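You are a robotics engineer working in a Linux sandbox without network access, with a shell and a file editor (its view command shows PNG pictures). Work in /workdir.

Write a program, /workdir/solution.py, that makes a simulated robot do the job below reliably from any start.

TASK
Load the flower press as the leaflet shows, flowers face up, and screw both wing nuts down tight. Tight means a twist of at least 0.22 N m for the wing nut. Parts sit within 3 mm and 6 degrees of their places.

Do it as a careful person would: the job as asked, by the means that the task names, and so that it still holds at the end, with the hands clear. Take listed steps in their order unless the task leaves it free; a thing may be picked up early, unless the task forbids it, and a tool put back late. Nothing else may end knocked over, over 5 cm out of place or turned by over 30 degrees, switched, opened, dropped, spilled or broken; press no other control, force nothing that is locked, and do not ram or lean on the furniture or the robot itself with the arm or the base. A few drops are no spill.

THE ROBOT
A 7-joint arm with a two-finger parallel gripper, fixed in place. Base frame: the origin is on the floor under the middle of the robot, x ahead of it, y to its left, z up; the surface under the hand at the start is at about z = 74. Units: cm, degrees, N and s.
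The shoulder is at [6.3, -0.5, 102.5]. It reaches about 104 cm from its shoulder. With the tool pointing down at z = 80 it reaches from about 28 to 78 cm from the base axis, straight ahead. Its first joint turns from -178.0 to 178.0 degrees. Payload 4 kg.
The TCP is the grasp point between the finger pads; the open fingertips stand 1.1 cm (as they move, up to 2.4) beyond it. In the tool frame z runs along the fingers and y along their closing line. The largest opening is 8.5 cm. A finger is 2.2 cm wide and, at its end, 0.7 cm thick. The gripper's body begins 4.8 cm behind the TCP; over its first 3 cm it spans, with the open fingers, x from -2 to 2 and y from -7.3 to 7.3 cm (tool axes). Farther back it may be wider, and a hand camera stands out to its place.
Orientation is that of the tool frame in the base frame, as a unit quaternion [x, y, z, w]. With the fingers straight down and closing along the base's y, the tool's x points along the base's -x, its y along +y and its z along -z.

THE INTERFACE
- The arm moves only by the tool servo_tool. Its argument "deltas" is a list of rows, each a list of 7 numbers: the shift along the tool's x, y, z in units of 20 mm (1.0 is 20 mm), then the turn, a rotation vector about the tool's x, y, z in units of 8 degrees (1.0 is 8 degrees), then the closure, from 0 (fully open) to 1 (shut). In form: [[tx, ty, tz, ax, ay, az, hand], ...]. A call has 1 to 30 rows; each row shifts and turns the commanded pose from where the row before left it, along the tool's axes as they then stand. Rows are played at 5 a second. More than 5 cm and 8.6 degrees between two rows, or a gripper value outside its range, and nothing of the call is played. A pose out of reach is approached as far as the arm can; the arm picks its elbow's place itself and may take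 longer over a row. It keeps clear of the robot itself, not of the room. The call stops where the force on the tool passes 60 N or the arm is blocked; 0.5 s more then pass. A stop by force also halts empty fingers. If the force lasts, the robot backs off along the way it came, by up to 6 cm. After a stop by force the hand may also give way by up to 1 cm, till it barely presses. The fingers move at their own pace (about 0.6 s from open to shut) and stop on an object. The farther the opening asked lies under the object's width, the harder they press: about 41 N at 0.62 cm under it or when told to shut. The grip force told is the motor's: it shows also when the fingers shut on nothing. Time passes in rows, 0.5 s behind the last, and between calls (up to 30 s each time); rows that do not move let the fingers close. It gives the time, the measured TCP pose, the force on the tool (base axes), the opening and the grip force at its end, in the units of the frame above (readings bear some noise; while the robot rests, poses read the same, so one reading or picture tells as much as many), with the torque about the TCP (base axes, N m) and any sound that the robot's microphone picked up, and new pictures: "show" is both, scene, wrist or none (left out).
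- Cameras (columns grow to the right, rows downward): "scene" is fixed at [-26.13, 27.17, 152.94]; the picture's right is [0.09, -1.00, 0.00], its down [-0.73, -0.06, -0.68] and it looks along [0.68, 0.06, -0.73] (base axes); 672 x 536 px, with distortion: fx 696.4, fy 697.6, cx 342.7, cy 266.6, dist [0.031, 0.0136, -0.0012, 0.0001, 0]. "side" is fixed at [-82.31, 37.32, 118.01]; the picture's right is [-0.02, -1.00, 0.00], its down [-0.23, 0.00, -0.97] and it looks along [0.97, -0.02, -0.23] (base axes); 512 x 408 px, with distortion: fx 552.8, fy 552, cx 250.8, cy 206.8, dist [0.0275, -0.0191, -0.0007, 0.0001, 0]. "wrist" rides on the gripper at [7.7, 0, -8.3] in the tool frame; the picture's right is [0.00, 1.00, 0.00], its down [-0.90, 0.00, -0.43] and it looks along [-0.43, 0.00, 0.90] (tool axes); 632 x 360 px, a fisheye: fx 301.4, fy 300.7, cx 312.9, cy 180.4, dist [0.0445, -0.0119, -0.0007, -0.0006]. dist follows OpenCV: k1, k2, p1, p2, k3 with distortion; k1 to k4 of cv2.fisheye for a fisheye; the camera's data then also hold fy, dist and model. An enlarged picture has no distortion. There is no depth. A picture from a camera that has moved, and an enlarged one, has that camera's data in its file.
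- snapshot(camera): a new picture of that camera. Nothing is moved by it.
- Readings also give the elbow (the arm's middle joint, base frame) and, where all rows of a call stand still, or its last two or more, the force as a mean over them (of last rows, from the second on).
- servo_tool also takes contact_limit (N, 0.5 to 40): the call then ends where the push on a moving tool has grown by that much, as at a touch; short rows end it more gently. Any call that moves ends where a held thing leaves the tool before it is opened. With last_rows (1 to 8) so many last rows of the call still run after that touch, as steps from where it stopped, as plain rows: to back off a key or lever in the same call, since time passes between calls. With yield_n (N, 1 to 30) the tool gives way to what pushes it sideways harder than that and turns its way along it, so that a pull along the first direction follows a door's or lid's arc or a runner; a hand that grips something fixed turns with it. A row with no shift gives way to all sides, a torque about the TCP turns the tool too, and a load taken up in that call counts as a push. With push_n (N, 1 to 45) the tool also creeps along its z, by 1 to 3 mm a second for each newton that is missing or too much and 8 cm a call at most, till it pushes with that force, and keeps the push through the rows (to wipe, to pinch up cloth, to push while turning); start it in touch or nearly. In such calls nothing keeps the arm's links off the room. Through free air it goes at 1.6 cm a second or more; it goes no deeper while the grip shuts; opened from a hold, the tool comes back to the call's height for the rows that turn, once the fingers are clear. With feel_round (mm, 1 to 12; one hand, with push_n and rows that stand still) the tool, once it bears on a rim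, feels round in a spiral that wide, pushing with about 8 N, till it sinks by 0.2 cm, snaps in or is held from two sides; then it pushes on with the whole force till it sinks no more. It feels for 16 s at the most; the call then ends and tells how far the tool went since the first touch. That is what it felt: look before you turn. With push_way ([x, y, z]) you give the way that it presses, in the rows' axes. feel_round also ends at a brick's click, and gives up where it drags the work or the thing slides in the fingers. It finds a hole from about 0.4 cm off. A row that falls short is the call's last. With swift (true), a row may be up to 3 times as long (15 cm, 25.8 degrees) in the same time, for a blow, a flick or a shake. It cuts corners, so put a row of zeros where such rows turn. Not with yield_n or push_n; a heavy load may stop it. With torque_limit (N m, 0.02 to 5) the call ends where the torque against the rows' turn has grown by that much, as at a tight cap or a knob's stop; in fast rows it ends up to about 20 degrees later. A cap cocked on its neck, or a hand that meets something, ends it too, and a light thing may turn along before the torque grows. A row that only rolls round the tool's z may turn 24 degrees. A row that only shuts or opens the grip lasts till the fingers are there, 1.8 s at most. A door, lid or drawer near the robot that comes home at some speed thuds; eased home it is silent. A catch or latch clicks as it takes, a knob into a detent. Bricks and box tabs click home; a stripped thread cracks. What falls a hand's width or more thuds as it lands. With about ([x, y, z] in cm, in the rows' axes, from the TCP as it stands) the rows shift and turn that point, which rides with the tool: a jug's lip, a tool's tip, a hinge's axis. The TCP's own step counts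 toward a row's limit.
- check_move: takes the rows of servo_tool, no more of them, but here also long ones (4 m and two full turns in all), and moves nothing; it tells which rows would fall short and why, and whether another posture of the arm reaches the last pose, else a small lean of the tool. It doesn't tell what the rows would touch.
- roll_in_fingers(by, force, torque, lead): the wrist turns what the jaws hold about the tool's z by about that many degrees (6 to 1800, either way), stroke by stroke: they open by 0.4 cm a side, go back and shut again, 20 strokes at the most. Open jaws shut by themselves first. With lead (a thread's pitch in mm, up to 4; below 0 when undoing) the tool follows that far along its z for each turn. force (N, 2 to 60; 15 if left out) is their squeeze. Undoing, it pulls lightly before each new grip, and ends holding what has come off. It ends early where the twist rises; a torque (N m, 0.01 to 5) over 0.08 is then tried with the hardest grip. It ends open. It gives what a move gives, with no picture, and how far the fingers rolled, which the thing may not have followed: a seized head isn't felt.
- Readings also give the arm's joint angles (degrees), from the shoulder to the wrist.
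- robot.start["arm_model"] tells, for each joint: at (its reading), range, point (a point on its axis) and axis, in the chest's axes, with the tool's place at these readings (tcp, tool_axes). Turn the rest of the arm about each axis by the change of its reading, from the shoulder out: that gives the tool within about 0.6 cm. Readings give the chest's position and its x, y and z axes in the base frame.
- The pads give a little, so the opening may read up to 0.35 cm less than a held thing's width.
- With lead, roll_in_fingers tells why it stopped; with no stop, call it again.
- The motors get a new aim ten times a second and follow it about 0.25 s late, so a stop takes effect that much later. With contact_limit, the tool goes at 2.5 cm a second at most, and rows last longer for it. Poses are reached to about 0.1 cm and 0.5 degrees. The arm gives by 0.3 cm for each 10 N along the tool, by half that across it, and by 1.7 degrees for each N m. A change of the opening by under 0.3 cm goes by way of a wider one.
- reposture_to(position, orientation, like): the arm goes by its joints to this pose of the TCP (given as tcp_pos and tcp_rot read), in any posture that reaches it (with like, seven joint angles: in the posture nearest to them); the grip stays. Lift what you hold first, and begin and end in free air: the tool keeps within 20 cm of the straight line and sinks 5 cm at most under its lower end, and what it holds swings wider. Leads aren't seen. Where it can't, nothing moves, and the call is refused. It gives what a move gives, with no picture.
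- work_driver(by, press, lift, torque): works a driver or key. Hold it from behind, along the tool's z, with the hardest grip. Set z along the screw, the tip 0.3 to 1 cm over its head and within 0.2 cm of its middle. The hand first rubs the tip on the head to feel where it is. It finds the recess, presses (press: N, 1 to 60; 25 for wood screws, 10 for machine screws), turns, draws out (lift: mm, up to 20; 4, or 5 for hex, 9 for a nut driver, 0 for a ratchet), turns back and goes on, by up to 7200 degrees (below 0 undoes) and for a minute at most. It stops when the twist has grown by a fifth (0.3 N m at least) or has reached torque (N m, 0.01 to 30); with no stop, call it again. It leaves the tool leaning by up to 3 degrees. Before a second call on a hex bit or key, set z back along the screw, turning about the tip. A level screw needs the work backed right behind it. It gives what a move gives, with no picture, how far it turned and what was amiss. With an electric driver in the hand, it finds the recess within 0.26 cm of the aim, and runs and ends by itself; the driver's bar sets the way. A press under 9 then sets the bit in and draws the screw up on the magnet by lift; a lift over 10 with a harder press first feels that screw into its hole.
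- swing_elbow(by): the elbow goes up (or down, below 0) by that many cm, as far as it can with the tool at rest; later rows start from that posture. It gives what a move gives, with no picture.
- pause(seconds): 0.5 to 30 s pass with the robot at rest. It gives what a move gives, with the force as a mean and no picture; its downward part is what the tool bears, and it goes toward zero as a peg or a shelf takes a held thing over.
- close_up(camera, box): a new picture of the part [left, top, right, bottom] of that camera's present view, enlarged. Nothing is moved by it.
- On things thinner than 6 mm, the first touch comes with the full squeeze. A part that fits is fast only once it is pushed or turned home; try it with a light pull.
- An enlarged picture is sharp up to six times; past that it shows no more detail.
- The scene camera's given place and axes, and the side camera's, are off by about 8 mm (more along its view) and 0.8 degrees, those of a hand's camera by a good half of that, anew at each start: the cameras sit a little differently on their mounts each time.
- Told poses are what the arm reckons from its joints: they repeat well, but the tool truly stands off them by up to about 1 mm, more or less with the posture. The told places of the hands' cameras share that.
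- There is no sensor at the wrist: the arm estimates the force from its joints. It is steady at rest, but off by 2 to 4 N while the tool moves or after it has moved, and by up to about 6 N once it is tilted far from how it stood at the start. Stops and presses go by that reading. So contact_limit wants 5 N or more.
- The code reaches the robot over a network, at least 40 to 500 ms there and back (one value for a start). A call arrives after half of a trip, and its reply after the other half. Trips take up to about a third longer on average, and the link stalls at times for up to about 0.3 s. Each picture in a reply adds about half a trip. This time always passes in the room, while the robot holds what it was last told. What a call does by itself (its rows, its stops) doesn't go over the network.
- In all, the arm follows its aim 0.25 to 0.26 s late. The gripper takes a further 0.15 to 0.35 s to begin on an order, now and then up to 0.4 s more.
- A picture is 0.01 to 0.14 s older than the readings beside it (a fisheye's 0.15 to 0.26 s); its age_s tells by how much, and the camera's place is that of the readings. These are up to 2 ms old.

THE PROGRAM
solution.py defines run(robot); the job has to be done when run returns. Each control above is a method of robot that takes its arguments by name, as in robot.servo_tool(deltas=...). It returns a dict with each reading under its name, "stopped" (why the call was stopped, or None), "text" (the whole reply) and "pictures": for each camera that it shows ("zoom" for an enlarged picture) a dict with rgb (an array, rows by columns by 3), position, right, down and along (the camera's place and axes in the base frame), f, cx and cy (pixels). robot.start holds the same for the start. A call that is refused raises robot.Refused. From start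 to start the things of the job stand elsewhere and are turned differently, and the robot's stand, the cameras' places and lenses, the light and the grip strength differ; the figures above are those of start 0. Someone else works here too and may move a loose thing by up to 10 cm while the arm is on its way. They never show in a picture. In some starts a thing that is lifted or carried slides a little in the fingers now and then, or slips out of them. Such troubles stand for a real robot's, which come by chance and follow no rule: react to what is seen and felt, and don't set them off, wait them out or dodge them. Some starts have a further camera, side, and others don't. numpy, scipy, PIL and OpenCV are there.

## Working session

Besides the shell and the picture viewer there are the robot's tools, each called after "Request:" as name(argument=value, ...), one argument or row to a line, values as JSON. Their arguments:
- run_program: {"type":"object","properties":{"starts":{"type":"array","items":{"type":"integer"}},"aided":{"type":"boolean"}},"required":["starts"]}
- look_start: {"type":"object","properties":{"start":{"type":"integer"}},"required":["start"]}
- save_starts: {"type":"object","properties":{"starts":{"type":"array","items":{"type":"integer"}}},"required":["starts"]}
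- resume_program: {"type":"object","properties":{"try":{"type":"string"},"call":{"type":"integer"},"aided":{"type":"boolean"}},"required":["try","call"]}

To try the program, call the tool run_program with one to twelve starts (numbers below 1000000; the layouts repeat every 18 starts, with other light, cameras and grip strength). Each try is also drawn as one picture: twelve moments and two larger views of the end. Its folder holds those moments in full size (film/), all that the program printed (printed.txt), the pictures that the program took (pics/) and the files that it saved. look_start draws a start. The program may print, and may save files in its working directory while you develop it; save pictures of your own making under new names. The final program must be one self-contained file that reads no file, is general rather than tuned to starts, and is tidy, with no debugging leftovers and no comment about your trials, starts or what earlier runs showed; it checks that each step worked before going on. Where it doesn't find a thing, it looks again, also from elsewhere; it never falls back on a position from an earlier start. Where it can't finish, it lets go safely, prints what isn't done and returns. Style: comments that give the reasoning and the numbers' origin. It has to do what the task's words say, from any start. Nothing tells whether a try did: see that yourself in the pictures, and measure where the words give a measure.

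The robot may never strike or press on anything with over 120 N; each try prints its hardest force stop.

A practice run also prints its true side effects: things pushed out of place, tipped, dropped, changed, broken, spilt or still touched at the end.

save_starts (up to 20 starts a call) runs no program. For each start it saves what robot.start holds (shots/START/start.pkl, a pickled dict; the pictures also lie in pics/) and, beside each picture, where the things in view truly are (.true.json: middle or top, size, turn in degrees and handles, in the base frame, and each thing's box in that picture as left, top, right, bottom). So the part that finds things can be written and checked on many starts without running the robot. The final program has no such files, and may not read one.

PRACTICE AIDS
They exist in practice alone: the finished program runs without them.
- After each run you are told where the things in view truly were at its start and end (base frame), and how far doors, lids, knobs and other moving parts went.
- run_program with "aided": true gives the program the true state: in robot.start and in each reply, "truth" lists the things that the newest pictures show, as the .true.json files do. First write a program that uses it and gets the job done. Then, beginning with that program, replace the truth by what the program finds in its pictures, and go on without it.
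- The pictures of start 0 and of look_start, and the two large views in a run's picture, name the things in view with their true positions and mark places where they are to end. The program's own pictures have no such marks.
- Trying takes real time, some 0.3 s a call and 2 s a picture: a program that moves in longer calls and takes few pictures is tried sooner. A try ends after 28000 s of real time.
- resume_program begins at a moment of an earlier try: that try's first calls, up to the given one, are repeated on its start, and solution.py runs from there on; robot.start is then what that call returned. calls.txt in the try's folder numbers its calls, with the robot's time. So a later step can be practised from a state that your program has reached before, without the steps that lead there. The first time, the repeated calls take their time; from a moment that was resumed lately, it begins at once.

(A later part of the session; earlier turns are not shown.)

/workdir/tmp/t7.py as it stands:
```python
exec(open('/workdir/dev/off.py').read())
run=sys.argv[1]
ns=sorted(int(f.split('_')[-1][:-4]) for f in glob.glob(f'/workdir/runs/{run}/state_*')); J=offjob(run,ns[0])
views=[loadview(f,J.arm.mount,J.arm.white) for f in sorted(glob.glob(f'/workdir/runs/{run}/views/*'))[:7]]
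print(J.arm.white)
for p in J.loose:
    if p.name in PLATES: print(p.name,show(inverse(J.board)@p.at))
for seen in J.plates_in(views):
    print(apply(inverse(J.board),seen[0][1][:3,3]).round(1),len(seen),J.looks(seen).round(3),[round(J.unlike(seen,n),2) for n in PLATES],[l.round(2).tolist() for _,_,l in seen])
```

```bash
cd /workdir && sed -n 255,395p src/g_job.py; cat src/h_nuts.py
```

```text
        """Looks closely for the missing parts of this name: where they were last, and where the views suggest."""
        def is_new(place, apart):
            twins = [part for part in self.loose + self.fitted if part.name == name]
            return all(np.linalg.norm(place - part.middle) > apart for part in twins)

        count = self.missing(name)
        if not count:
            return
        last = [part.middle for part in self.lost if part.name == name][::-1][:2]
        last = [place + (self.ground().lift(np.eye(4), [place], 0) + 0.5) * EZ for place in last]
        # A part that has slipped from the fingers may lie on the stack as well as on the board.
        low = [place for place in find_small(views, name, self.board @ shift(0, -5, 0.6), 40)
               if not self.on_press(place) and not self.on_leaflet(place) and is_new(place, 1.5)]
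        high = [place for place in find_small(views, name, self.seat(0) @ shift(z=0.6), 10)
                if self.on_press(place) and is_new(place, 1.2)]
        for place in last[:count] + low[:count] + high[:1] + low[count:count + 2] + last[1:]:
            if self.missing(name) and is_new(place, 1):
                with contextlib.suppress(Setback):
                    part = self.inspect(name, place, attempt)
                    if is_new(part.middle, 0.4) and not (name == "wing nut" and self.on_stud(part.at)):
                        self.loose.append(part)

    def inspect(self, name, place, attempt=0):
        """The small part that lies near this place. Glare may spoil a pair of views, so it is tried from two sides."""
        def from_side(side):
            views = self.views_of(place, 3.5, attempt=side)
            if name != "washer":
                return Part(name, best_pose(views, name, poses_by_silhouette(views, name, place)))
            others = [part.middle for part in self.loose + self.fitted if part.name in RINGS]
            return Part(name, best_pose(views, name, poses_of_washer(views, place, self.ground(), others)))

        try:
            return from_side(attempt)
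        except Setback:
            return from_side(attempt + 1)

    def prepare(self, attempt):
        self.loose = []
        views = self.calibrate(attempt)
        self.note_plates(views)
        if self.loose:
            plates = [part.at for part in self.loose]
            self.place_board(plates, np.median([at[2, 3] for at in plates]) - RISER_HEIGHT)
        self.find_studs(attempt)
        for name in SMALL:
            self.note_small(views, name, attempt)

    def find_studs(self, attempt):
        views = self.views_of(apply(self.press, (0, 0, STUD_TOP - 2)), 8.5, attempt=attempt)
        for view in views:
            view.screens = view.screens[:8]
        at = search(STUDS, self.press, views[0], [0.4, 0.4, 0, 0, 0, 2], 0.06)
        at, share = fit(STUDS, at, views, 0.12, [1, 1, 0.02, 0, 0, 5])
        if share < 0.5:
            raise Setback("the studs do not show clearly")
        self.press = at

    # ------------------------------------------------------------ moving a part

    def seat(self, x):
        """Where the next part comes to rest at this place along the press."""
        under = [THICKNESS.get(name, 0) for name, place in STEPS[:len(self.fitted)] if place in (0, x)]
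        return self.press @ shift(x, 0, BASE_THICK + sum(under))

    def release_pose(self, hold, seat, ground):
        """The pose at which the held part is let go on the studs, or None if the hand cannot bring it there.

        A nut is set on the stud's tip. Other parts go down till the fingertips are just over the stack.
        """
        arm, tip = self.arm, self.press[2, 3] + STUD_TOP
        steepest = {"wing nut": 8, "buffer": 30, "washer": 53}.get(hold.name, 45)
        if hold.face_down or angle_between(hold.at[:3, 2], -EZ) > steepest:
            return None
        if hold.name == "wing nut":
            at = shift(z=tip - seat[2, 3]) @ seat
            return at @ turn(EZ, arm.roll(hold.tool(at)) - FIRST_ROLL)
        options = [seat] if hold.name in PLATES else [seat @ turn(EZ, way) for way in range(0, 360, 20)]
        for at in sorted(options, key=lambda at: angle_between(hold.tool(at)[:3, 0], arm.tool[:3, 0])):
            at = shift(z=max(0.0, hold.lift(ground, at)) + 0.1) @ at
            if at[2, 3] < tip - 0.3 and all(arm.reaches(shift(z=z) @ hold.tool(at), 140) for z in (0, 6)):
                return at
        return None

    def tipping_pose(self, hold, ground):
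        """The tool's pose that stands a plate on a free riser at the least slant, its other face up; or None.

        The hand has to hold it at one end and to lean away from the other. By leaning the opposite way it then
        turns the plate well past the vertical.
        """
        along, across, _ = hold.at[2, :3]
        free_end = hold.at @ shift(7.5 * np.sign(along)) @ turn(EY if along > 0 else EX, 180)  # its x toward the hand
        if abs(along) < 0.6 or abs(across) > 0.1 or np.linalg.norm(free_end[:3, 3]) < 13:
            return None
        places = self.free_places(hold, ground)
        for slant, place in itertools.product(range(45, 76, 5), places):
            tool = place @ shift(RISER[0] + 0.8, 0, 0.1) @ turn(EY, -slant) @ inverse(free_end)
            if ground.hand_lift(tool, hold.opening) < -1 and all(self.arm.reaches(shift(z=z) @ tool) for z in (0, 6)):
                return tool
        return None

    def free_places(self, hold, ground):
        """Where the held part can be set down: a plate on a riser, a small part in the board's near middle."""
        if hold.name in PLATES:
            places = [self.board @ level((x, y, RISER_HEIGHT), way) for x, y in RISERS for way in (0, 180)]
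            return [place for place in places if ground.lift(place, hold.shape.corners * (1, 1, 0), 0.8) < 0.1]
        places = [self.board @ shift(x, y) for x in range(-12, 13, 2) for y in range(-18, 3, 2)]
        return [place for place in places if ground.lift(place, np.zeros((1, 3)), 2.8) < 0.1]

    @staticmethod
    def find_again(part, views, least=SEEN):
        """Betters a loose part's pose by close-ups; returns the step from the old pose to the new."""
        at, share = best_of(fit(part.shape, at, [view], 0.2, [1, 1, 1, 5, 5, 5 * (part.name not in RINGS)])
                            for view in views
                            for at in (part.at, search(part.shape, part.at, view, [0.3, 0.3, 0.3, 0, 0, 0], 0.07)))
        if share < least:
            raise Setback(f"the {part.name} is no longer where it was")
        step, part.at = levelled(at) @ inverse(part.at), levelled(at)
        return step

    def shove(self, part):
        """Pushes a part with the shut fingers to where it has more room; says whether the hand could do that."""
        arm = self.arm
        arm.grip(OPEN)
        self.find_again(part, self.views_of(part.middle, part.shape.radius + 1.5, without=part))
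        push = choose_push(part, arm, self.ground_under(part))
        if push is None:
            return False
        start, step = push
        self.tried.append(start)
        arm.grip(SHUT)
        self.travel(shift(z=4) @ start)
        if arm.creep(shift(z=0.15) @ start):
            raise Setback(f"the fingers met something behind the {part.name}")
        arm.settle(shift(z=-0.05) @ start, tries=3)  # the fingertips graze the ground, or they would pass over a washer
        arm.creep(shift(*step) @ arm.tool, limit=12)
        part.at = shift(*(arm.tool - start)[:2, 3]) @ part.at
        back = shift(*0.2 * EZ - 0.4 * unit(step)) @ arm.tool
        arm.go(back, shift(z=3.8) @ back, stride=1)
        return True

    def take(self, part, seat):

    # ------------------------------------------------------------ the wing nuts

    def start_nut(self, x):
        """Presses the held nut lightly on the stud and turns it as far as the wrist goes; says whether it took."""
        arm, axis = self.arm, self.press @ shift(x)

        def turn_about_stud(degrees, **options):
            start = inverse(axis) @ arm.tool
            steps = np.linspace(0, degrees, int(abs(degrees) / 8) + 2)[1:]
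            return arm.follow([axis @ turn(EZ, -step) @ start for step in steps], torque_limit=STOP_TWIST, **options)

        arm.creep(shift(z=-0.45) @ arm.tool, stride=0.15, limit=5)
        if not turn_about_stud(-2 * FIRST_ROLL - 6, push_n=5):
            with contextlib.suppress(Setback):
                at = self.find_nut(x, axis[2, 3] + STUD_TOP - 0.3)
                if at[2, 3] < axis[2, 3] + STUD_TOP - 0.12:  # the stud's tip is in its hole
                    self.held.at = inverse(arm.tool) @ at
                    return True
        turn_about_stud(FIRST_ROLL - arm.roll(arm.tool))  # off the thread again, or lifting it would lift the press
        return False

    def on_stud(self, at):
        """Whether a nut at this pose sits square on a stud. It may then be on the thread, and must not be lifted."""
        x, y, z = apply(inverse(self.press), at[:3, 3])
        return tilt_of(at) < 8 and np.hypot(abs(x) - STUD_X, y) < 0.4 and z > STACK_TOP - 0.5

    def find_nut(self, x, z, view=None):
        """The pose of the nut that sits on this stud at about this height."""
        shape, place = SHAPES["wing nut"], np.append(self.seat(x)[:2, 3], z)
        view = view or self.arm.look(place + 0.8 * EZ, 3)
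        # A held nut turns by no more than 34 degrees between the pads; at other headings they would hide its wings.
        ways = heading((view.tool @ self.held.at)[:3, 0]) + np.array([-30, 0, 30]) if self.held else range(0, 180, 30)
        # The arm's error changes by up to 2 mm as the wrist rolls, so the nut is also sought to the sides.
        guesses = [search(shape, level(place, way), view, [0.21, 0.21, 0.51, 0, 0, 16], 0.1) for way in ways]
        at, share = best_of(fit(shape, guess, [view], 0.15, [1, 1, 1, 5, 5, 20]) for guess in guesses)
        if share < SEEN or not self.on_stud(at):
            raise Setback("the wing nut does not sit square on its stud")
        return at

    def stroke(self, x, at, end, step, **options):
        """Turns the nut by about half a turn, till the wrist's roll is at end; returns its pose and if it bound.

        The fingers take it by the hub, with the wings between them: where the hub slips, the pads' edges
        drive the wings.
        """
        arm = self.arm
        tool = pointing_down((*self.seat(x)[:2, 3], at[2, 3] + 0.3 + fingertip(2 * HUB_RADIUS)), heading(at[:3, 0]))
        if not 60 <= (end - arm.roll(tool)) * np.sign(end) < 240:
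            tool = tool @ turn(EZ, 180)
        if distance(arm.tool, tool) > 1:
            self.travel(shift(z=2.5) @ tool)
            arm.creep(tool)
        else:
            arm.roll_by(arm.roll(tool) - arm.roll(arm.tool))
        arm.settle(tool, within=0.07)
        arm.grip(0)
        if abs(arm.gap - 2 * HUB_RADIUS) > 0.6:
            raise Setback("the fingers did not close on the wing nut's hub")
        bound = arm.roll_by(end - arm.roll(arm.tool), step, **options)
        arm.grip(CLEAR_OF_WINGS)
        return self.find_nut(x, at[2, 3]), bound

    def tighten(self, x, at, stops=2):
        """Screws the nut down till the torque has stopped so many strokes in a row; returns its pose."""
        arm, in_a_row = self.arm, 0
        tip, washer = self.press[2, 3] + STUD_TOP, self.press[2, 3] + STACK_TOP
        arm.grip(CLEAR_OF_WINGS)
        for _ in range(26):  # the 0.9 cm of 1 mm thread take 18 half turns
            # While the nut is high it may not have taken yet, so it is pressed on. Near the washer the rows
            # are short, as a stop takes effect 0.25 s late.
            press = {"push_n": 5} if at[2, 3] > tip - 0.22 else {}
            step = 22.5 if at[2, 3] > washer + 0.25 else 10
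            at, bound = self.stroke(x, at, 90, step, torque_limit=STOP_TWIST, **press)
            in_a_row = in_a_row + 1 if bound else 0
            if in_a_row == stops and at[2, 3] < washer + 0.3:
                arm.go(shift(z=4) @ arm.tool)
                return at
            if in_a_row == 3:  # it binds before it is down, so it is undone, to be started anew
                for _ in range(int((tip - at[2, 3]) / 0.05)):
                    at = self.stroke(x, at, -90, 22.5)[0]
                in_a_row = 0
        raise Setback("the wing nut does not get tight")

    # ------------------------------------------------------------ the whole

    def make_fast(self, attempt, at=None):
        """Notes the next part as fitted if it is on its seat; a nut that is on its stud is screwed down first."""
        name, x = STEPS[len(self.fitted)]
        if name == "wing nut":
            if at is None:
                at = self.find_nut(x, self.seat(x)[2, 3] + 0.4, self.look_at_seat(x, 3, attempt))
            at = self.tighten(x, at)
        else:
            at = self.check_seated(name, x, attempt)
        self.fitted.append(Part(name, at))
        self.in_work, self.tried = None, []

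    def fit_next(self, *parts):
        name, x = STEPS[len(self.fitted)]
        parts = parts or [part for part in self.loose if part.name == name]
        if not parts:
            raise Setback(f"no {name} is in sight")

        def rank(part):
            """One that lies in the way at the stud goes first, else a near one that lies level."""
            away = np.linalg.norm((part.middle - self.seat(x)[:3, 3])[:2])
            return away > 4, away + tilt_of(part.at)

        part = min(parts, key=rank)
        for _ in range(4):
            self.in_work = part
            self.take(part, self.seat(x))
            if part.face_down and self.turn_over():
                part = self.note_fallen(self.wide_views(), name, self.in_work.middle)
                continue
            if self.thread_on(x):
                return self.make_fast(0, self.let_go(0 if name == "wing nut" else 3).at)
            part = self.lay_down()
            if name not in PLATES:
                self.arm.grip(OPEN)
                part = self.inspect(name, part.middle)
            self.loose.append(part)
        raise Setback(f"the {name} cannot be held as it goes on")

    def free_hand(self):
        """Sets down what the fingers hold, if anything, and rises clear."""
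        arm = self.arm
        if self.held and arm.gripping:
            arm.go(arm.drawn_in(shift(z=2) @ arm.tool), stride=1)
            seen = False
            with contextlib.suppress(Setback):
                seen = bool(self.look_in_hand())
            self.lay_down(seen)
        elif self.held:  # it may still hang between the pads
            self.let_go(0)
        if arm.reading["grip_force"] > 1:
            arm.grip(min(arm.gap + 1.1, OPEN))
        if self.board is not None and arm.tool[2, 3] < self.board[2, 3] + CLEAR_HEIGHT - 1:
            back = arm.drawn_in(arm.tool @ shift(z=-2.5))
            arm.go(back, arm.at_height(back, max(back[2, 3], self.board[2, 3] + CLEAR_HEIGHT)), stride=2)

    def withdraw(self):
        """As free_hand; a part for which no free place is found is lowered till it touches, and let go there."""
        try:
            self.free_hand()
        except TROUBLES:
            if self.held and self.arm.gripping:
                self.arm.creep(self.arm.at_height(self.arm.tool, self.board[2, 3]))
                self.let_go()
            self.free_hand()

    def try_again(self, attempt):
        """After a setback the part may be on its seat after all. If not, it is looked for.

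        Every third time all small parts are found anew, as one that was moved may be in the way.
        """
        self.withdraw()
        self.arm.stand_up()
        with contextlib.suppress(Setback):
            return self.make_fast(attempt)
        self.free_hand()
        name, views = STEPS[len(self.fitted)][0], self.wide_views(attempt - 1)
        if attempt % 3 == 0:
            self.lost += [part for part in self.loose if part.name in SMALL and part is not self.in_work]
        if self.in_work and self.in_work not in self.lost:
            self.lost.append(self.in_work)
        self.loose = [part for part in self.loose if part not in self.lost]
        self.check_plates(views)
        for small in SMALL:
            self.note_small(views, small, attempt - 1)
        if name in PLATES and self.missing(name):
            last_seen = self.in_work.middle if self.in_work else self.press[:3, 3]
            return self.fit_next(self.note_fallen(views, name, last_seen))
        if self.missing(name) and attempt < 4:  # its twin could get tangled with it
            raise Setback(f"a {name} is not in sight")
        self.fit_next()

    def check_first_nut(self, attempt):
        """Drawing down one end of the lid may slacken the nut at the other."""
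        self.free_hand()
        at = self.find_nut(-STUD_X, self.fitted[-2].at[2, 3], self.look_at_seat(-STUD_X, 3, attempt))
        self.tighten(-STUD_X, at, stops=1)

    def load(self):
        self.find_board()
        insist(self.prepare, 3)
        while len(self.fitted) < len(STEPS):
            insist(lambda attempt: self.try_again(attempt) if attempt else self.fit_next(), TRIES)
        insist(self.check_first_nut, 3)


def insist(step, tries):
    """Calls step(attempt) till it works."""
    for attempt in range(tries):
        try:
            return step(attempt)
        except TROUBLES as trouble:
            if attempt == tries - 1:
                raise
            print(f"Trying again: {trouble}.")


def run(robot):
    job = Job(robot)
    try:
        job.load()
        print("The press is loaded and both wing nuts are tight.")
    except Exception as trouble:  # whatever went wrong, the hand has to let go and get clear
        left = ", ".join(name for name, _ in STEPS[len(job.fitted):]) or "the last check of the first wing nut"
        print(f"Stopped: {trouble}. Not done: {left}.")
    with contextlib.suppress(*TROUBLES):
        job.withdraw()
```

```bash
cd /workdir && python3 tmp/t7.py 059_start15; ls runs | tr '\n' ' '; cat src/c_vision.py; ls runs/059_start15/views | head -12
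```

```text
[1.023 1.    0.965]
pink card [22.457 -1.808  0.824] yaw 0.02 tilt 0.00
felt pad [-22.453  -9.793   0.802] yaw 0.02 tilt 0.00
blue card [ 22.467 -17.784   0.786] yaw 0.03 tilt 0.00
yellow card [22.445 -9.791  0.802] yaw 0.06 tilt 2.11
lid [-22.455 -17.767   0.162] yaw -0.05 tilt 0.00
felt pad [22.451  6.178  1.342] yaw -0.01 tilt 0.00
felt pad [-22.454  -1.806   0.798] yaw 0.02 tilt 0.00
felt pad [-22.458   6.171   0.765] yaw 0.07 tilt 0.00
[22.2 -1.8  1.4] 4 [ 0.017 -0.008  0.076] [np.float64(0.08), np.float64(0.46), np.float64(0.24), np.float64(0.16), np.float64(0.18)] [[5.56, -0.02, -0.03, 0.06], [5.53, 0.02, -0.01, 0.07], [5.56, -0.02, -0.03, 0.07], [5.56, -0.02, -0.03, 0.09]]
[-22.7 -10.    0.9] 4 [0.007 0.032 0.   ] [np.float64(0.03), np.float64(0.43), np.float64(0.28), np.float64(0.2), np.float64(0.16)] [[5.56, -0.02, -0.03, 0.0], [5.56, -0.02, -0.01, 0.0], [5.31, 0.01, 0.03, 0.0], [5.2, 0.01, 0.03, 0.0]]
[ 22.4 -17.7   1.1] 4 [-0.182 -0.077  0.077] [np.float64(0.21), np.float64(0.58), np.float64(0.05), np.float64(0.36), np.float64(0.35)] [[5.54, -0.09, -0.04, 0.01], [5.16, -0.18, -0.08, 0.1], [5.41, -0.16, -0.09, 0.1], [5.44, -0.15, -0.09, 0.1]]
[22.4 -9.8  1.2] 4 [0.104 0.608 0.1  ] [np.float64(0.63), np.float64(0.16), np.float64(0.79), np.float64(0.64), np.float64(0.45)] [[5.48, -0.02, 0.22, 0.1], [5.19, 0.1, 0.61, 0.1], [5.41, -0.02, 0.41, 0.1], [5.33, 0.03, 0.58, 0.1]]
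[-22.6 -18.    0.9] 3 [0.01  0.044 0.   ] [np.float64(0.04), np.float64(0.42), np.float64(0.28), np.float64(0.2), np.float64(0.14)] [[5.55, -0.02, 0.0, 0.0], [5.16, 0.02, 0.05, 0.0], [5.13, 0.01, 0.04, 0.0]]
[22.5  6.1  1.7] 2 [-0.023 -0.031  0.025] [np.float64(0.05), np.float64(0.5), np.float64(0.21), np.float64(0.21), np.float64(0.22)] [[5.56, -0.02, -0.03, 0.04], [5.56, -0.02, -0.03, 0.01]]
[-22.4  -1.8   1.1] 3 [-0.006  0.01   0.   ] [np.float64(0.01), np.float64(0.46), np.float64(0.25), np.float64(0.21), np.float64(0.18)] [[5.56, -0.02, -0.03, 0.0], [5.56, -0.02, -0.03, 0.0], [5.54, -0.01, 0.01, 0.0]]
[-22.4   6.1   1.1] 2 [-0.023 -0.032  0.   ] [np.float64(0.04), np.float64(0.5), np.float64(0.22), np.float64(0.22), np.float64(0.22)] [[5.56, -0.02, -0.03, 0.0], [5.56, -0.02, -0.03, 0.0]]
[-24.4 -24.5  -0.6] 1 [0.066 0.246 0.1  ] [np.float64(0.27), np.float64(0.2), np.float64(0.45), np.float64(0.3), np.float64(0.1)] [[5.15, 0.07, 0.25, 0.1]]
002_start0 003_start0 004_start0 005_start10 005_start11 005_start13 005_start3 005_start7 007_start4 008_start4 009_start4 010_start4 011_start4 012_start4 013_start4 014_start4 015_start19 015_start20 015_start23 015_start24 015_start26 015_start27 017_start18 017_start19 017_start2 018_start19 018_start23 018_start26 018_start27 019_start10 019_start11 019_start13 019_start3 020_start10 021_start1 021_start2 021_start5 021_start6 022_start12 022_start7 022_start8 022_start9 023_start8 024_start8 025_start12 025_start7 025_start8 025_start9 026_start7 027_start7 028_start7 029_start7 030_start7 031_start7 032_start32 032_start33 032_start34 032_start35 032_start36 032_start43 032_start46 032_start48 033_start50 033_start51 033_start52 033_start53 033_start54 033_start55 033_start56 033_start57 033_start58 033_start59 033_start60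 033_start61 034_start50 034_start62 034_start63 034_start64 034_start65 034_start66 034_start67 034_start68 034_start69 034_start70 034_start71 034_start72 035_start71 036_start71 037_start62 037_start73 037_start74 037_start75 037_start76 037_start77 037_start78 037_start79 037_start80 037_start81 037_start82 037_start83 038_start62 039_start82 040_start82 041_start82 042_start82 043_start82 044_start82 045_start82 046_start100 046_start84 046_start85 046_start86 046_start87 046_start88 046_start89 046_start90 046_start91 046_start92 046_start93 046_start94 047_start100 048_start100 049_start101 049_start102 049_start103 049_start104 049_start105 049_start106 049_start118 049_start95 049_start96 049_start97 049_start98 049_start99 050_start201 050_start202 050_start204 050_start206 050_start207 050_start213 051_start216 051_start221 051_start224 051_start228 051_start231 052_start107 052_start108 052_start109 052_start110 052_start111 052_start112 052_start113 052_start114 052_start115 052_start116 052_start117 052_start119 053_start0 053_start3 053_start9 054_start1 054_start12 054_start2 054_start4 054_start6 054_start8 055_start8 056_start8 057_start0 057_start11 057_start13 057_start5 057_start7 057_start9 058_start9 059_start12 059_start15 059_start16 059_start2 059_start6 

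# ---------------------------------------------------------------- pictures, and shapes fitted to their edges

SEEN = 0.6  # the share of its edges that a fit has to meet; a true one meets 0.75 or more, a chance one about 0.3


def sample(image, pixels):
    """The image's values at pixel places that are given as rows by columns by 2."""
    pixels = pixels.astype(np.float32)
    return cv2.remap(image, pixels[..., 0], pixels[..., 1], cv2.INTER_LINEAR, borderMode=cv2.BORDER_REPLICATE)


class View:
    """A picture without distortion, the pose of its camera, and the solids that may stand in front of things."""

    def __init__(self, picture, camera, tool=None, screens=()):
        self.rgb = picture["rgb"].astype(np.float32)
        self.f, self.centre = picture["f"], np.array([picture["cx"], picture["cy"]])
        self.camera, self.tool, self.screens = camera, tool, list(screens)
        self.size = np.array(self.rgb.shape[1::-1])
        self.contrasts = {}

    @property
    def eye(self):
        return self.camera[:3, 3]

    def project(self, points):
        local = (points - self.eye) @ self.camera[:3, :3]
        return local[..., :2] / np.maximum(local[..., 2:], 0.1) * self.f + self.centre

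    def ray(self, pixel):
        return self.camera[:3, :3] @ np.append((np.asarray(pixel) - self.centre) / self.f, 1)

    def on_level(self, pixel, z):
        ray = self.ray(pixel)
        return self.eye + ray * (z - self.eye[2]) / ray[2]

    def pixels_per_cm(self, point):
        return self.f / max((point - self.eye) @ self.camera[:3, 2], 1)

    def shows(self, points):
        pixels = self.project(points)
        shown = ((pixels > 4) & (pixels < self.size - 5)).all(axis=-1)
        for screen in self.screens:
            shown &= ~screen.hides(points, self.eye)
        return shown

    def contrast(self, blur):
        """Log brightness and two log colour ratios. Colour counts for more, as shadows hardly change it."""
        if blur not in self.contrasts:
            r, g, b = np.moveaxis(np.log(cv2.GaussianBlur(self.rgb, (0, 0), blur) + 25), 2, 0)
            self.contrasts[blur] = np.dstack([(r + g + b) / 3, 2.5 * (r - g), 2.5 * (g - b)])
        return self.contrasts[blur]

    def edge_points(self, shape, at):
        """The shape's edge points that this view shows, and the normals of those edges in the picture."""
        index = shape.seen_from(apply(inverse(at), self.eye))
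        index = index[self.shows(apply(at, shape.points[index]))]
        points = shape.points[index]
        along = self.project(apply(at, points + 0.01 * shape.tangents[index])) - self.project(apply(at, points))
        return points, unit(along[:, ::-1] * [1, -1])


def nudged(shape, steps):
    """Poses for rows of (x, y, z in cm, turns about x, y, z in degrees), about the shape's middle."""
    steps = np.atleast_2d(steps)
    poses = np.tile(np.eye(4), (len(steps), 1, 1))
    poses[:, :3, :3] = Rotation.from_rotvec(np.radians(steps[:, 3:])).as_matrix()
    poses[:, :3, 3] = shape.middle + steps[:, :3] - poses[:, :3, :3] @ shape.middle
    return poses


def moved(poses, points):
    return np.einsum("kij,nj->kni", poses[:, :3, :3], points) + poses[:, None, :3, 3]


def search(shape, at, view, spans, step, possible=lambda poses: True):
    """The possible pose within +-spans (as in nudged) whose edges lie best on the picture's, tried every step cm."""
    points, normals = view.edge_points(shape, at)
    if len(points) < 12:
        return at
    strides = [step] * 3 + [np.degrees(step / shape.radius)] * 3
    axes = [np.arange(-int(span / stride), int(span / stride) + 1) * stride for span, stride in zip(spans, strides)]
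    poses = at @ nudged(shape, np.array(list(itertools.product(*axes))))
    blur = round(max(1.0, 0.4 * step * view.pixels_per_cm(at[:3, 3])), 1)
    image, scores = view.contrast(blur), []
    for some in np.array_split(poses, len(poses) // 2000 + 1):
        pixels = view.project(moved(some, points))
        change = sample(image, pixels + 1.2 * blur * normals) - sample(image, pixels - 1.2 * blur * normals)
        scores.append(np.tanh(np.linalg.norm(change, axis=2) / 0.4).mean(axis=1))
    return poses[np.argmax(np.concatenate(scores) * possible(poses))]


def edge_offsets(view, pixels, normals, reach):
    """For each pixel, how far along its normal the likeliest edge within reach lies, and how plain that is."""
    steps = np.arange(-np.ceil(reach) - 3, np.ceil(reach) + 3.1, 0.5)
    lines = pixels[:, None] + steps[:, None] * normals[:, None]
    along = (normals[:, ::-1] * [1, -1])[:, None]

    def slope(image):
        profile = sum(sample(image, lines + aside * along) for aside in (-1.5, 0, 1.5)) / 3
        return np.linalg.norm(profile[:, 4:] - profile[:, :-4], axis=2)

    strength, plain, steps = slope(view.contrast(0.8)), slope(view.rgb), steps[2:-2]
    peaks = (strength >= np.roll(strength, 1, axis=1)) & (strength >= np.roll(strength, -1, axis=1))
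    merit = peaks * np.sqrt(strength) * np.exp(-0.7 * (steps / reach) ** 2) * (np.abs(steps) <= reach)
    best = merit.argmax(axis=1)
    # The logarithm pulls an edge toward its dark side, so its exact place is taken from the plain values.
    weights = plain ** 3 * (np.abs(steps - steps[best][:, None]) <= 1.5) + 1e-9
    rows = np.arange(len(best))
    return (weights * steps).sum(axis=1) / weights.sum(axis=1), strength[rows, best] * (merit[rows, best] > 0)


def best_of(fits):
    """Of several (pose, share), the one that fits best."""
    return max(fits, key=lambda entry: entry[1])


def fit(shape, at, views, reach, spread):
    """Draws the shape onto the views' edges from up to reach cm off; spread says how free it is (as in nudged).

    Returns the pose and the share of the shape's edges in sight that were met within about a pixel.
    """
    spread = np.asarray(spread, float)
    probes = nudged(shape, np.vstack([np.zeros(6), np.diag(spread) * 1e-3]))
    total, share = np.zeros(6), 0.0
    for stage in (1, 0.7, 0.5, 0.35, 0.25, 0.15, 0, 0):
        slopes, offsets, weights, limits = [], [], [], []
        for view in views:
            points, normals = view.edge_points(shape, at)
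            if len(points):
                pixels = view.project(moved(at @ probes, points))
                limit = max(3.0, stage * reach * view.pixels_per_cm(at[:3, 3]))
                offset, strength = edge_offsets(view, pixels[0], normals, limit)
                slopes.append(((pixels[1:] - pixels[0]) * normals).sum(axis=2).T * 1e3)
                offsets.append(offset)
                weights.append(np.clip((strength - 0.03) / 0.12, 0, 1))  # grain alone gives about 0.03
                limits.append(np.full(len(points), limit))
        if sum(map(len, offsets)) < 12:
            return at, 0.0
        slopes, offsets, weights, limits = map(np.concatenate, (slopes, offsets, weights, limits))
        step = np.zeros(6)
        for _ in range(5):
            weighted = slopes.T * weights / (1 + ((offsets - slopes @ step) / (0.3 * limits)) ** 2) ** 2
            step = np.linalg.solve(weighted @ slopes + 4 * np.eye(6), weighted @ offsets - 4 * total)
        total += step
        at = at @ nudged(shape, step * spread)[0]
        share = np.mean((np.abs(offsets - slopes @ step) < 1.5) & (weights > 0.25))
    return at, share
0003.pkl
0005.pkl
0007.pkl
0009.pkl
0011.pkl
0013.pkl
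0015.pkl
0017.pkl
0020.pkl
0022.pkl
0024.pkl
0026.pkl
```

```bash
cd /workdir && cat src/e_arm.py; cat dev/trace.py; cat dev/vm.py
```

```text
# ---------------------------------------------------------------- the arm

class Setback(Exception):
    """A step did not work; it may at another try."""


# A picture that shows nothing of what is expected may also leave a sum or a fit without a solution.
TROUBLES = (Setback, ValueError, ArithmeticError, IndexError, cv2.error)


class Arm:
    """Moves the tool to poses and takes close-ups with the hand camera."""
    STILL = [np.zeros(6)] * 3  # the arm creeps on for half a second, and a picture is 0.25 s older than its pose

    def __init__(self, robot):
        self.robot, self.reading = robot, robot.start
        self.lens = robot.start["pictures"]["wrist"]
        self.mount, self.white = NOMINAL_MOUNT, np.ones(3)
        self.told_mount, self.told_room = NOMINAL_MOUNT, np.eye(4)  # they turn a picture's data into the tool's pose
        self.asked_gap = OPEN
        model = robot.start["arm_model"]
        points = np.array(model["point"] + [model["tcp"]]) + robot.start["chest position"]
        self.shoulder = np.append(points[0, :2], points[1, 2])
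        self.upper_arm, self.forearm, self.hand = (np.linalg.norm(points[i + 2] - points[i]) for i in (1, 3, 5))

    @property
    def tool(self):
        return pose(Rotation.from_quat(self.reading["tcp_rot"]).as_matrix(), self.reading["tcp_pos"])

    @property
    def gap(self):
        return self.reading["finger_gap"]

    @property
    def gripping(self):
        """Empty fingers read under 0.7 N, unless they have shut on each other."""
        return self.reading["grip_force"] > 1 and self.gap > 0.12

    def posture(self, place, fingers):
        """With the elbow up: the tool's pose when the wrist is not rolled, and the forearm's axes."""
        out = place - self.hand * fingers - self.shoulder
        reach, sideways = np.linalg.norm(out), unit(np.cross(EZ, out))
        lift = np.arccos(np.clip((self.upper_arm ** 2 + reach ** 2 - self.forearm ** 2)
                                 / (2 * self.upper_arm * reach), -1, 1))
        along = unit(out - self.upper_arm * apply(turn(sideways, -np.degrees(lift)), unit(out)))
        forearm = pose(np.column_stack([np.cross(along, sideways), -sideways, along]))
        return shift(*place) @ least_turn(along, fingers) @ forearm, forearm

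    def roll(self, tool):
        """What the wrist's two rolling joints make together at this pose, clockwise about the tool's z."""
        return heading((inverse(self.posture(tool[:3, 3], tool[:3, 2])[0]) @ tool)[:3, 0])

    def drawn_in(self, tool):
        """The pose, shifted on the level as far as the elbow needs: it sets the wrist 24.3 to 73.5 cm out."""
        out = tool[:3, 3] - self.hand * tool[:3, 2] - self.shoulder
        limits = np.sqrt(np.maximum(np.array([25.6, self.upper_arm + self.forearm - 1.3]) ** 2 - out[2] ** 2, 18 ** 2))
        return shift(*unit(out[:2]) * np.clip(np.linalg.norm(out[:2]), *limits) - out[:2]) @ tool

    def at_height(self, tool, z):
        return self.drawn_in(shift(z=z - tool[2, 3]) @ tool)

    def reaches(self, tool, roll=150):
        """Whether the pose leaves room in the elbow, in the wrist's bend (up to 117) and in its roll (175)."""
        if distance(self.drawn_in(tool), tool) > 1e-6:
            return False
        fingers = tool[:3, 2] @ self.posture(tool[:3, 3], tool[:3, 2])[1][:3, :3]
        bend, both = angle_between(fingers, EZ), self.roll(tool)
        first = wrap(heading(fingers), 180) if bend > 10 else 0  # the first of the two sets the way of the bend
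        return bend < 108 and abs(both) < roll and abs(both - first) < roll

    def path(self, start, end, stride):
        """Poses along a straight line, eased at both ends, that roll the way round that the last joint can."""
        swing = Rotation.from_matrix(least_turn(start[:3, 2], end[:3, 2])[:3, :3]).as_rotvec()
        rolls = self.roll(start), self.roll(end)
        shares, poses = np.linspace(0, 1, 21), []

        def between(share):
            place = start[:3, 3] + share * (end[:3, 3] - start[:3, 3])
            fingers = Rotation.from_rotvec(share * swing).apply(start[:3, 2])
            tool = self.posture(place, fingers)[0] @ turn(EZ, rolls[0] + share * (rolls[1] - rolls[0]))
            return self.drawn_in(tool) if 0.001 < share < 0.999 and distance(start, end) > 6 else tool

        steps = np.array([row_between(between(a), between(b)) for a, b in zip(shares, shares[1:])])
        rows = np.maximum(np.linalg.norm(steps[:, :3], axis=1) * 2 / stride, np.linalg.norm(steps[:, 3:], axis=1))
        rows = np.append(0, np.cumsum(rows + 1e-9))
        count = int(np.ceil(rows[-1])) + (rows[-1] > 2)
        lengths = np.array([0.5] + [1] * (count - 2) + [0.5] if count > 2 else [1] * count)
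        for done in np.cumsum(lengths) / lengths.sum():
            poses.append(between(np.interp(done * rows[-1], rows, shares)))
        return poses

    def ask(self, control, **arguments):
        try:
            return getattr(self.robot, control)(**arguments)
        except self.robot.Refused as refusal:
            raise Setback(f"the robot refused a call ({refusal})") from refusal

    def play(self, rows, **options):
        """Plays rows of six numbers with the grip as it is asked; says whether they were cut short."""
        closure = float(np.clip(1 - self.asked_gap / OPEN, 0, 1))
        rows = [[*map(float, row), closure] for row in rows]
        for first in range(0, len(rows), 30):
            self.reading = self.ask("servo_tool", deltas=rows[first:first + 30], **options)
            if self.reading["stopped"]:
                return True
        return False

    def follow(self, poses, **options):
        poses = [self.tool, *poses]
        return self.play([row_between(a, b) for a, b in zip(poses, poses[1:])] + self.STILL, **options)

    def go(self, *targets, stride=4.5):
        """Through free air, by way of these poses."""
        poses = [self.tool]
        for target in targets:
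            poses += self.path(poses[-1], target, stride)
        self.follow(poses[1:])
        if distance(self.tool, targets[-1]) > 1 or angle_between(self.tool[:3, 0], targets[-1][:3, 0]) > 3:
            raise Setback(f"the arm stopped short ({self.reading['stopped']})")

    def stand_up(self):
        """Takes the posture that this class reckons with, if the elbow is out to the side or the wrist bent backward.

        The tool may swing widely as the posture changes, so it first rises over the leaflet's top.
        """
        for aside, (out, up) in itertools.product((0, 20, -20), ((38, 8), (30, 12), (46, 4))):
            if abs(self.reading["joint angles"][2]) > 50 or self.reading["joint angles"][5] < 0:
                way = heading(self.tool[:3, 3] - self.shoulder) + aside
                tool = pointing_down(self.shoulder + apply(turn(EZ, way), (out, 0, up)), way)
                if self.tool[2, 3] < self.shoulder[2] - 3:
                    start, way_up = self.tool, tool[:3, 3] - self.tool[:3, 3]
                    self.follow([shift(*share * way_up) @ start for share in np.linspace(0.05, 1, 20)])
                with contextlib.suppress(Setback):
                    self.reading = self.ask("reposture_to", position=tool[:3, 3].tolist(),
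                                            orientation=Rotation.from_matrix(tool[:3, :3]).as_quat().tolist(),
                                            like=[way, 15, 0, 85, 0, 80, 0])

    def creep(self, target, stride=0.4, limit=7):
        """Slowly to the target, or to a touch on the way; says whether it touched."""
        return self.follow(self.path(self.tool, target, stride), contact_limit=limit)

    def settle(self, target, within=0.04, tries=6):
        """The joints stick and slip by about 1 mm at the tool, so what is missing is asked for again.

        It ends at a touch. In free air the force's reading wanders by up to 4.3 N.
        """
        before = np.array(self.reading["contact_force"])
        for _ in range(tries):
            missing = row_between(self.tool, target)
            there = np.linalg.norm(self.tool[:2, 3] - target[:2, 3]) < within and np.abs(missing).max() < 0.05
            if there or np.linalg.norm(self.reading["contact_force"] - before) > 4.5:
                return
            self.play([0.7 * missing] + self.STILL[1:])

    def roll_by(self, degrees, step=22.5, **options):
        """Turns the tool about its own z, clockwise; says whether that was cut short."""
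        count = int(np.ceil(abs(degrees) / step + 1e-9))
        return self.play([[0, 0, 0, 0, 0, degrees / count / 8]] * count, **options)

    def grip(self, gap):
        self.asked_gap = gap
        self.play([np.zeros(6)])

    def look(self, point, radius):
        """A close-up of a ball of this radius round the point."""
        local = apply(inverse(self.tool @ self.mount), point)
        lens = np.array([[self.lens["f"], 0, self.lens["cx"]], [0, self.lens["fy"], self.lens["cy"]], [0, 0, 1]])
        pixel = cv2.fisheye.projectPoints(local[None, None], np.zeros(3), np.zeros(3), lens,
                                          np.asarray(self.lens["dist"], float))[0].ravel()
        size = np.array(self.lens["rgb"].shape[1::-1])
        half = max(40, self.lens["f"] * np.arctan(radius / np.linalg.norm(local)))
        pixel = np.clip(pixel, 0, size)
        corners = np.clip([pixel - half, pixel + half], 0, size)
        picture = self.ask("close_up", camera="wrist", box=corners.ravel().astype(int).tolist())["pictures"]["zoom"]
        return self.view({**picture, "tcp_pos": self.reading["tcp_pos"]})

    def view(self, picture):
        """A close-up as a View, with the camera's mount and colour cast as they are known by now."""
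        tool = inverse(self.told_room) @ told_camera(picture) @ inverse(self.told_mount)
        view = View({**picture, "rgb": picture["rgb"] / self.white}, tool @ self.mount, tool,
                    [solid.placed(tool) for solid in finger_solids(self.gap) + hand_solids(self.gap)[:4]])
        view.picture = picture
        return view

    def match_readings(self, views):
        """Makes the pictures' data agree with the tool's readings; returns the views anew.

        They differ by a shift that stays in the room and by one that rides with the tool, of up to 5 mm. Views
        straight down with several headings tell the two apart; what is vertical is taken to ride with the tool.
        """
        ways = np.vstack([np.hstack([np.eye(3, 2), view.tool[:3, :3]]) for view in views])
        misses = np.concatenate([view.tool[:3, 3] - view.picture["tcp_pos"] for view in views])
        shifts = np.linalg.lstsq(ways, misses, rcond=None)[0]
        self.told_room, self.told_mount = self.told_room @ shift(*shifts[:2]), shift(*shifts[2:]) @ self.told_mount
        return [self.view(view.picture) for view in views]


def row_between(a, b):
    """The step from pose a to pose b in servo_tool's units: 2 cm and 8 degrees."""
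    step = inverse(a) @ b
    return np.append(step[:3, 3] / 2, np.degrees(Rotation.from_matrix(step[:3, :3]).as_rotvec()) / 8)
# dev only: log every call and save every view
import pickle as _pk, os as _os, time as _tm, builtins as _bi, traceback as _tb
np.set_printoptions(precision=3,suppress=True,linewidth=170)
_truth=[None]; _n=[0]; _f=[None]; _job=[None]
def log(*a):
    if _f[0] is None: _f[0]=open('trace.txt','w')
    _bi.print(*a,file=_f[0],flush=True)
def print(*a): _bi.print(f'#{_n[0]}',*a,flush=True); log('PRINT',*a)
def rel(T):
    J=_job[0]; return show(inverse(J.board)@T) if J is not None and J.board is not None else show(T)
def _trace(robot):
    class T:
        def __getattr__(s,k):
            f=getattr(robot,k)
            if not callable(f) or k=='Refused': return f
            def g(**kw):
                r=f(**kw); _n[0]+=1
                if 'truth' in r: _truth[0]=r['truth']
                if 'tcp_pos' in r:
                    d=kw.get('deltas'); o={a:b for a,b in kw.items() if a!='deltas'}
                    log(f"   #{_n[0]} t{r['clock']} {sys._getframe(3).f_code.co_name} n={len(d) if d else ''} {o or ''} p{r['tcp_pos']} F{r['contact_force']} T{r['torque']} gap {r['finger_gap']} {r['grip_force']} j{[round(j) for j in r['joint angles'][2:]]} {r['stopped'] or ''}", [l for l in r['text'].split('\n') if l.split(':')[0] not in ('clock','tcp_pos','tcp_rot','contact_force','torque','finger_gap','grip_force','joint angles','elbow','chest position','chest axes') and not l.startswith(('joints allow','stopped'))] or '')
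                return r
            return g
    return T()
import sys
_look=Arm.look
def _l(self,p,r):
    v=_look(self,p,r); v.n=v.picture['n']=_n[0]; _os.makedirs('views',exist_ok=True)
    _pk.dump(dict(rgb=v.picture['rgb'],white=self.white,f=v.f,cx=v.centre[0],cy=v.centre[1],camera=v.camera,tool=v.tool,gap=self.gap,point=p,truth=_truth[0]),open(f'views/{_n[0]:04d}.pkl','wb'))
    log(f'   #{_n[0]} look r={r}')
    return v
Arm.look=_l
_fit=fit; _k=[0]
def fit(shape,at,views,reach,spread):
    T,q=_fit(shape,at,views,reach,spread); fr=sys._getframe(1)
    while fr.f_code.co_name in ('best_of','<listcomp>','<genexpr>'): fr=fr.f_back
    who=fr.f_code.co_name
    if who not in ('sight_plates','fit_plate') and not (who=='look_in_hand' and 'swing' in fr.f_locals and q<.6) and not (who=='find_nut' and q<.55) and not (who=='best_pose' and len(views)>1 and q<.5):
        name=([k for k,v in SHAPES.items() if v is shape]+['other'])[0]; d=inverse(at)@T; _k[0]+=1
        log(f'FIT {_k[0]} {who} {name} share {q:.2f} at {rel(T)} moved {T[:3,3]-at[:3,3]} {np.degrees(Rotation.from_matrix(d[:3,:3]).as_rotvec()).round(1)}')
        _os.makedirs('fits',exist_ok=True); cv2.imwrite(f'fits/{_k[0]:03d}_{_n[0]}_{who}.jpg',draw(views[0],[(shape,T,(0,255,0))]))
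    return T,q
def _wrap(name):
    f=getattr(Job,name)
    def g(self,*a,**k):
        _job[0]=self; log(f'>> {name}',*[x for x in a if isinstance(x,(str,int,float))],f'cpu {_tm.process_time():.0f}')
        if name=='fit_next':
            A=self.arm; _pk.dump(dict(board=self.board,press=self.press,loose=[(p.name,p.at) for p in self.loose],fitted=[(p.name,p.at) for p in self.fitted],mount=A.mount,white=A.white,told=(A.told_mount,A.told_room),skew=A.told_room[:3,3],asked=A.asked_gap),open(f'state_{_n[0]}.pkl','wb'))
        try: return f(self,*a,**k)
        except Setback as e: log(f'!! {name}: {e}'); raise
    setattr(Job,name,g)
for _m in ('find_board','calibrate','note_plates','inspect','check_plates','find_studs','take','thread_on','lay_down','check_seated','fit_next','start_nut','tighten','try_again','slide_down','check_first_nut','free_hand','note_fallen','shove','turn_over'): _wrap(_m)
_cg=choose_grasp
def choose_grasp(part,arm,ground,nxt):
    r=_cg(part,arm,ground,nxt)
    if r is None: log('GRASP none',rel(part.at)); return r
    h,T=r; log(f'GRASP {part.name} w {h.width:.2f} open {h.opening:.2f} tool {rel(T)} roll {arm.roll(T):.0f} in hand {show(h.at)} next {nxt(h):.1f}'); return h,T
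_sm=solve_mount
def solve_mount(s):
    m,e=_sm(s); log('MOUNT',[len(x) for x in s],m[:3,3],np.degrees(Rotation.from_matrix((inverse(NOMINAL_MOUNT)@m)[:3,:3]).as_rotvec()),e); return m,e
_pl=plate_looks
def plate_looks(v,f,*a):
    r=_pl(v,f,*a)
    if a: log("LOOKS",r)
    return r
def restore(job,f):
    d=_pk.load(open(f,'rb')); A=job.arm; job.board,job.press=d['board'],d['press']; A.mount,A.white,A.asked_gap=d['mount'],d['white'],d['asked']; A.told_mount,A.told_room=d['told']
    job.loose=[Part(*p) for p in d['loose']]; job.fitted=[Part(*p) for p in d['fitted']]; _job[0]=job
_run=run
def run(robot):
    try: _run(_trace(robot))
    except Exception: log(_tb.format_exc()); raise
    finally: print(f'end cpu {_tm.process_time():.0f}')
def resumed(robot,start,state):
    class P:
        def __getattr__(s,k): return getattr(robot,k)
    p=P(); p.start=_pk.load(open(f'/workdir/shots/{start}/start.pkl','rb'))
    job=Job(p); restore(job,f'/workdir/runs/{state}.pkl'); job.arm.reading=robot.pause(seconds=0.5); return job
_cp=choose_push
def choose_push(part,arm,ground):
    r=_cp(part,arm,ground); log('PUSH',part.name,rel(part.at),None if r is None else (rel(r[0]),r[1]@_job[0].board[:3,:3])); return r
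# vm.py run cols width n... : montage of saved views -> tmp/m.png
import sys,pickle,cv2,numpy as np
run,c,w=sys.argv[1],int(sys.argv[2]),int(sys.argv[3]); ims=[]
for n in sys.argv[4:]:
    im=pickle.load(open(f'/workdir/runs/{run}/views/{int(n):04d}.pkl','rb'))['rgb'][:,:,::-1]; im=cv2.resize(im,(w,w),interpolation=cv2.INTER_AREA); cv2.putText(im,n,(4,14),0,.5,(0,255,255)); ims.append(im)
ims+=[ims[0]*0]*(-len(ims)%c); cv2.imwrite('/workdir/tmp/m.png',np.vstack([np.hstack(ims[i:i+c]) for i in range(0,len(ims),c)]))
```

```bash
cd /workdir && python3 dev/vm.py 059_start15 4 470 3 5 7 9 11 13 15
```

```text
(no output)
```

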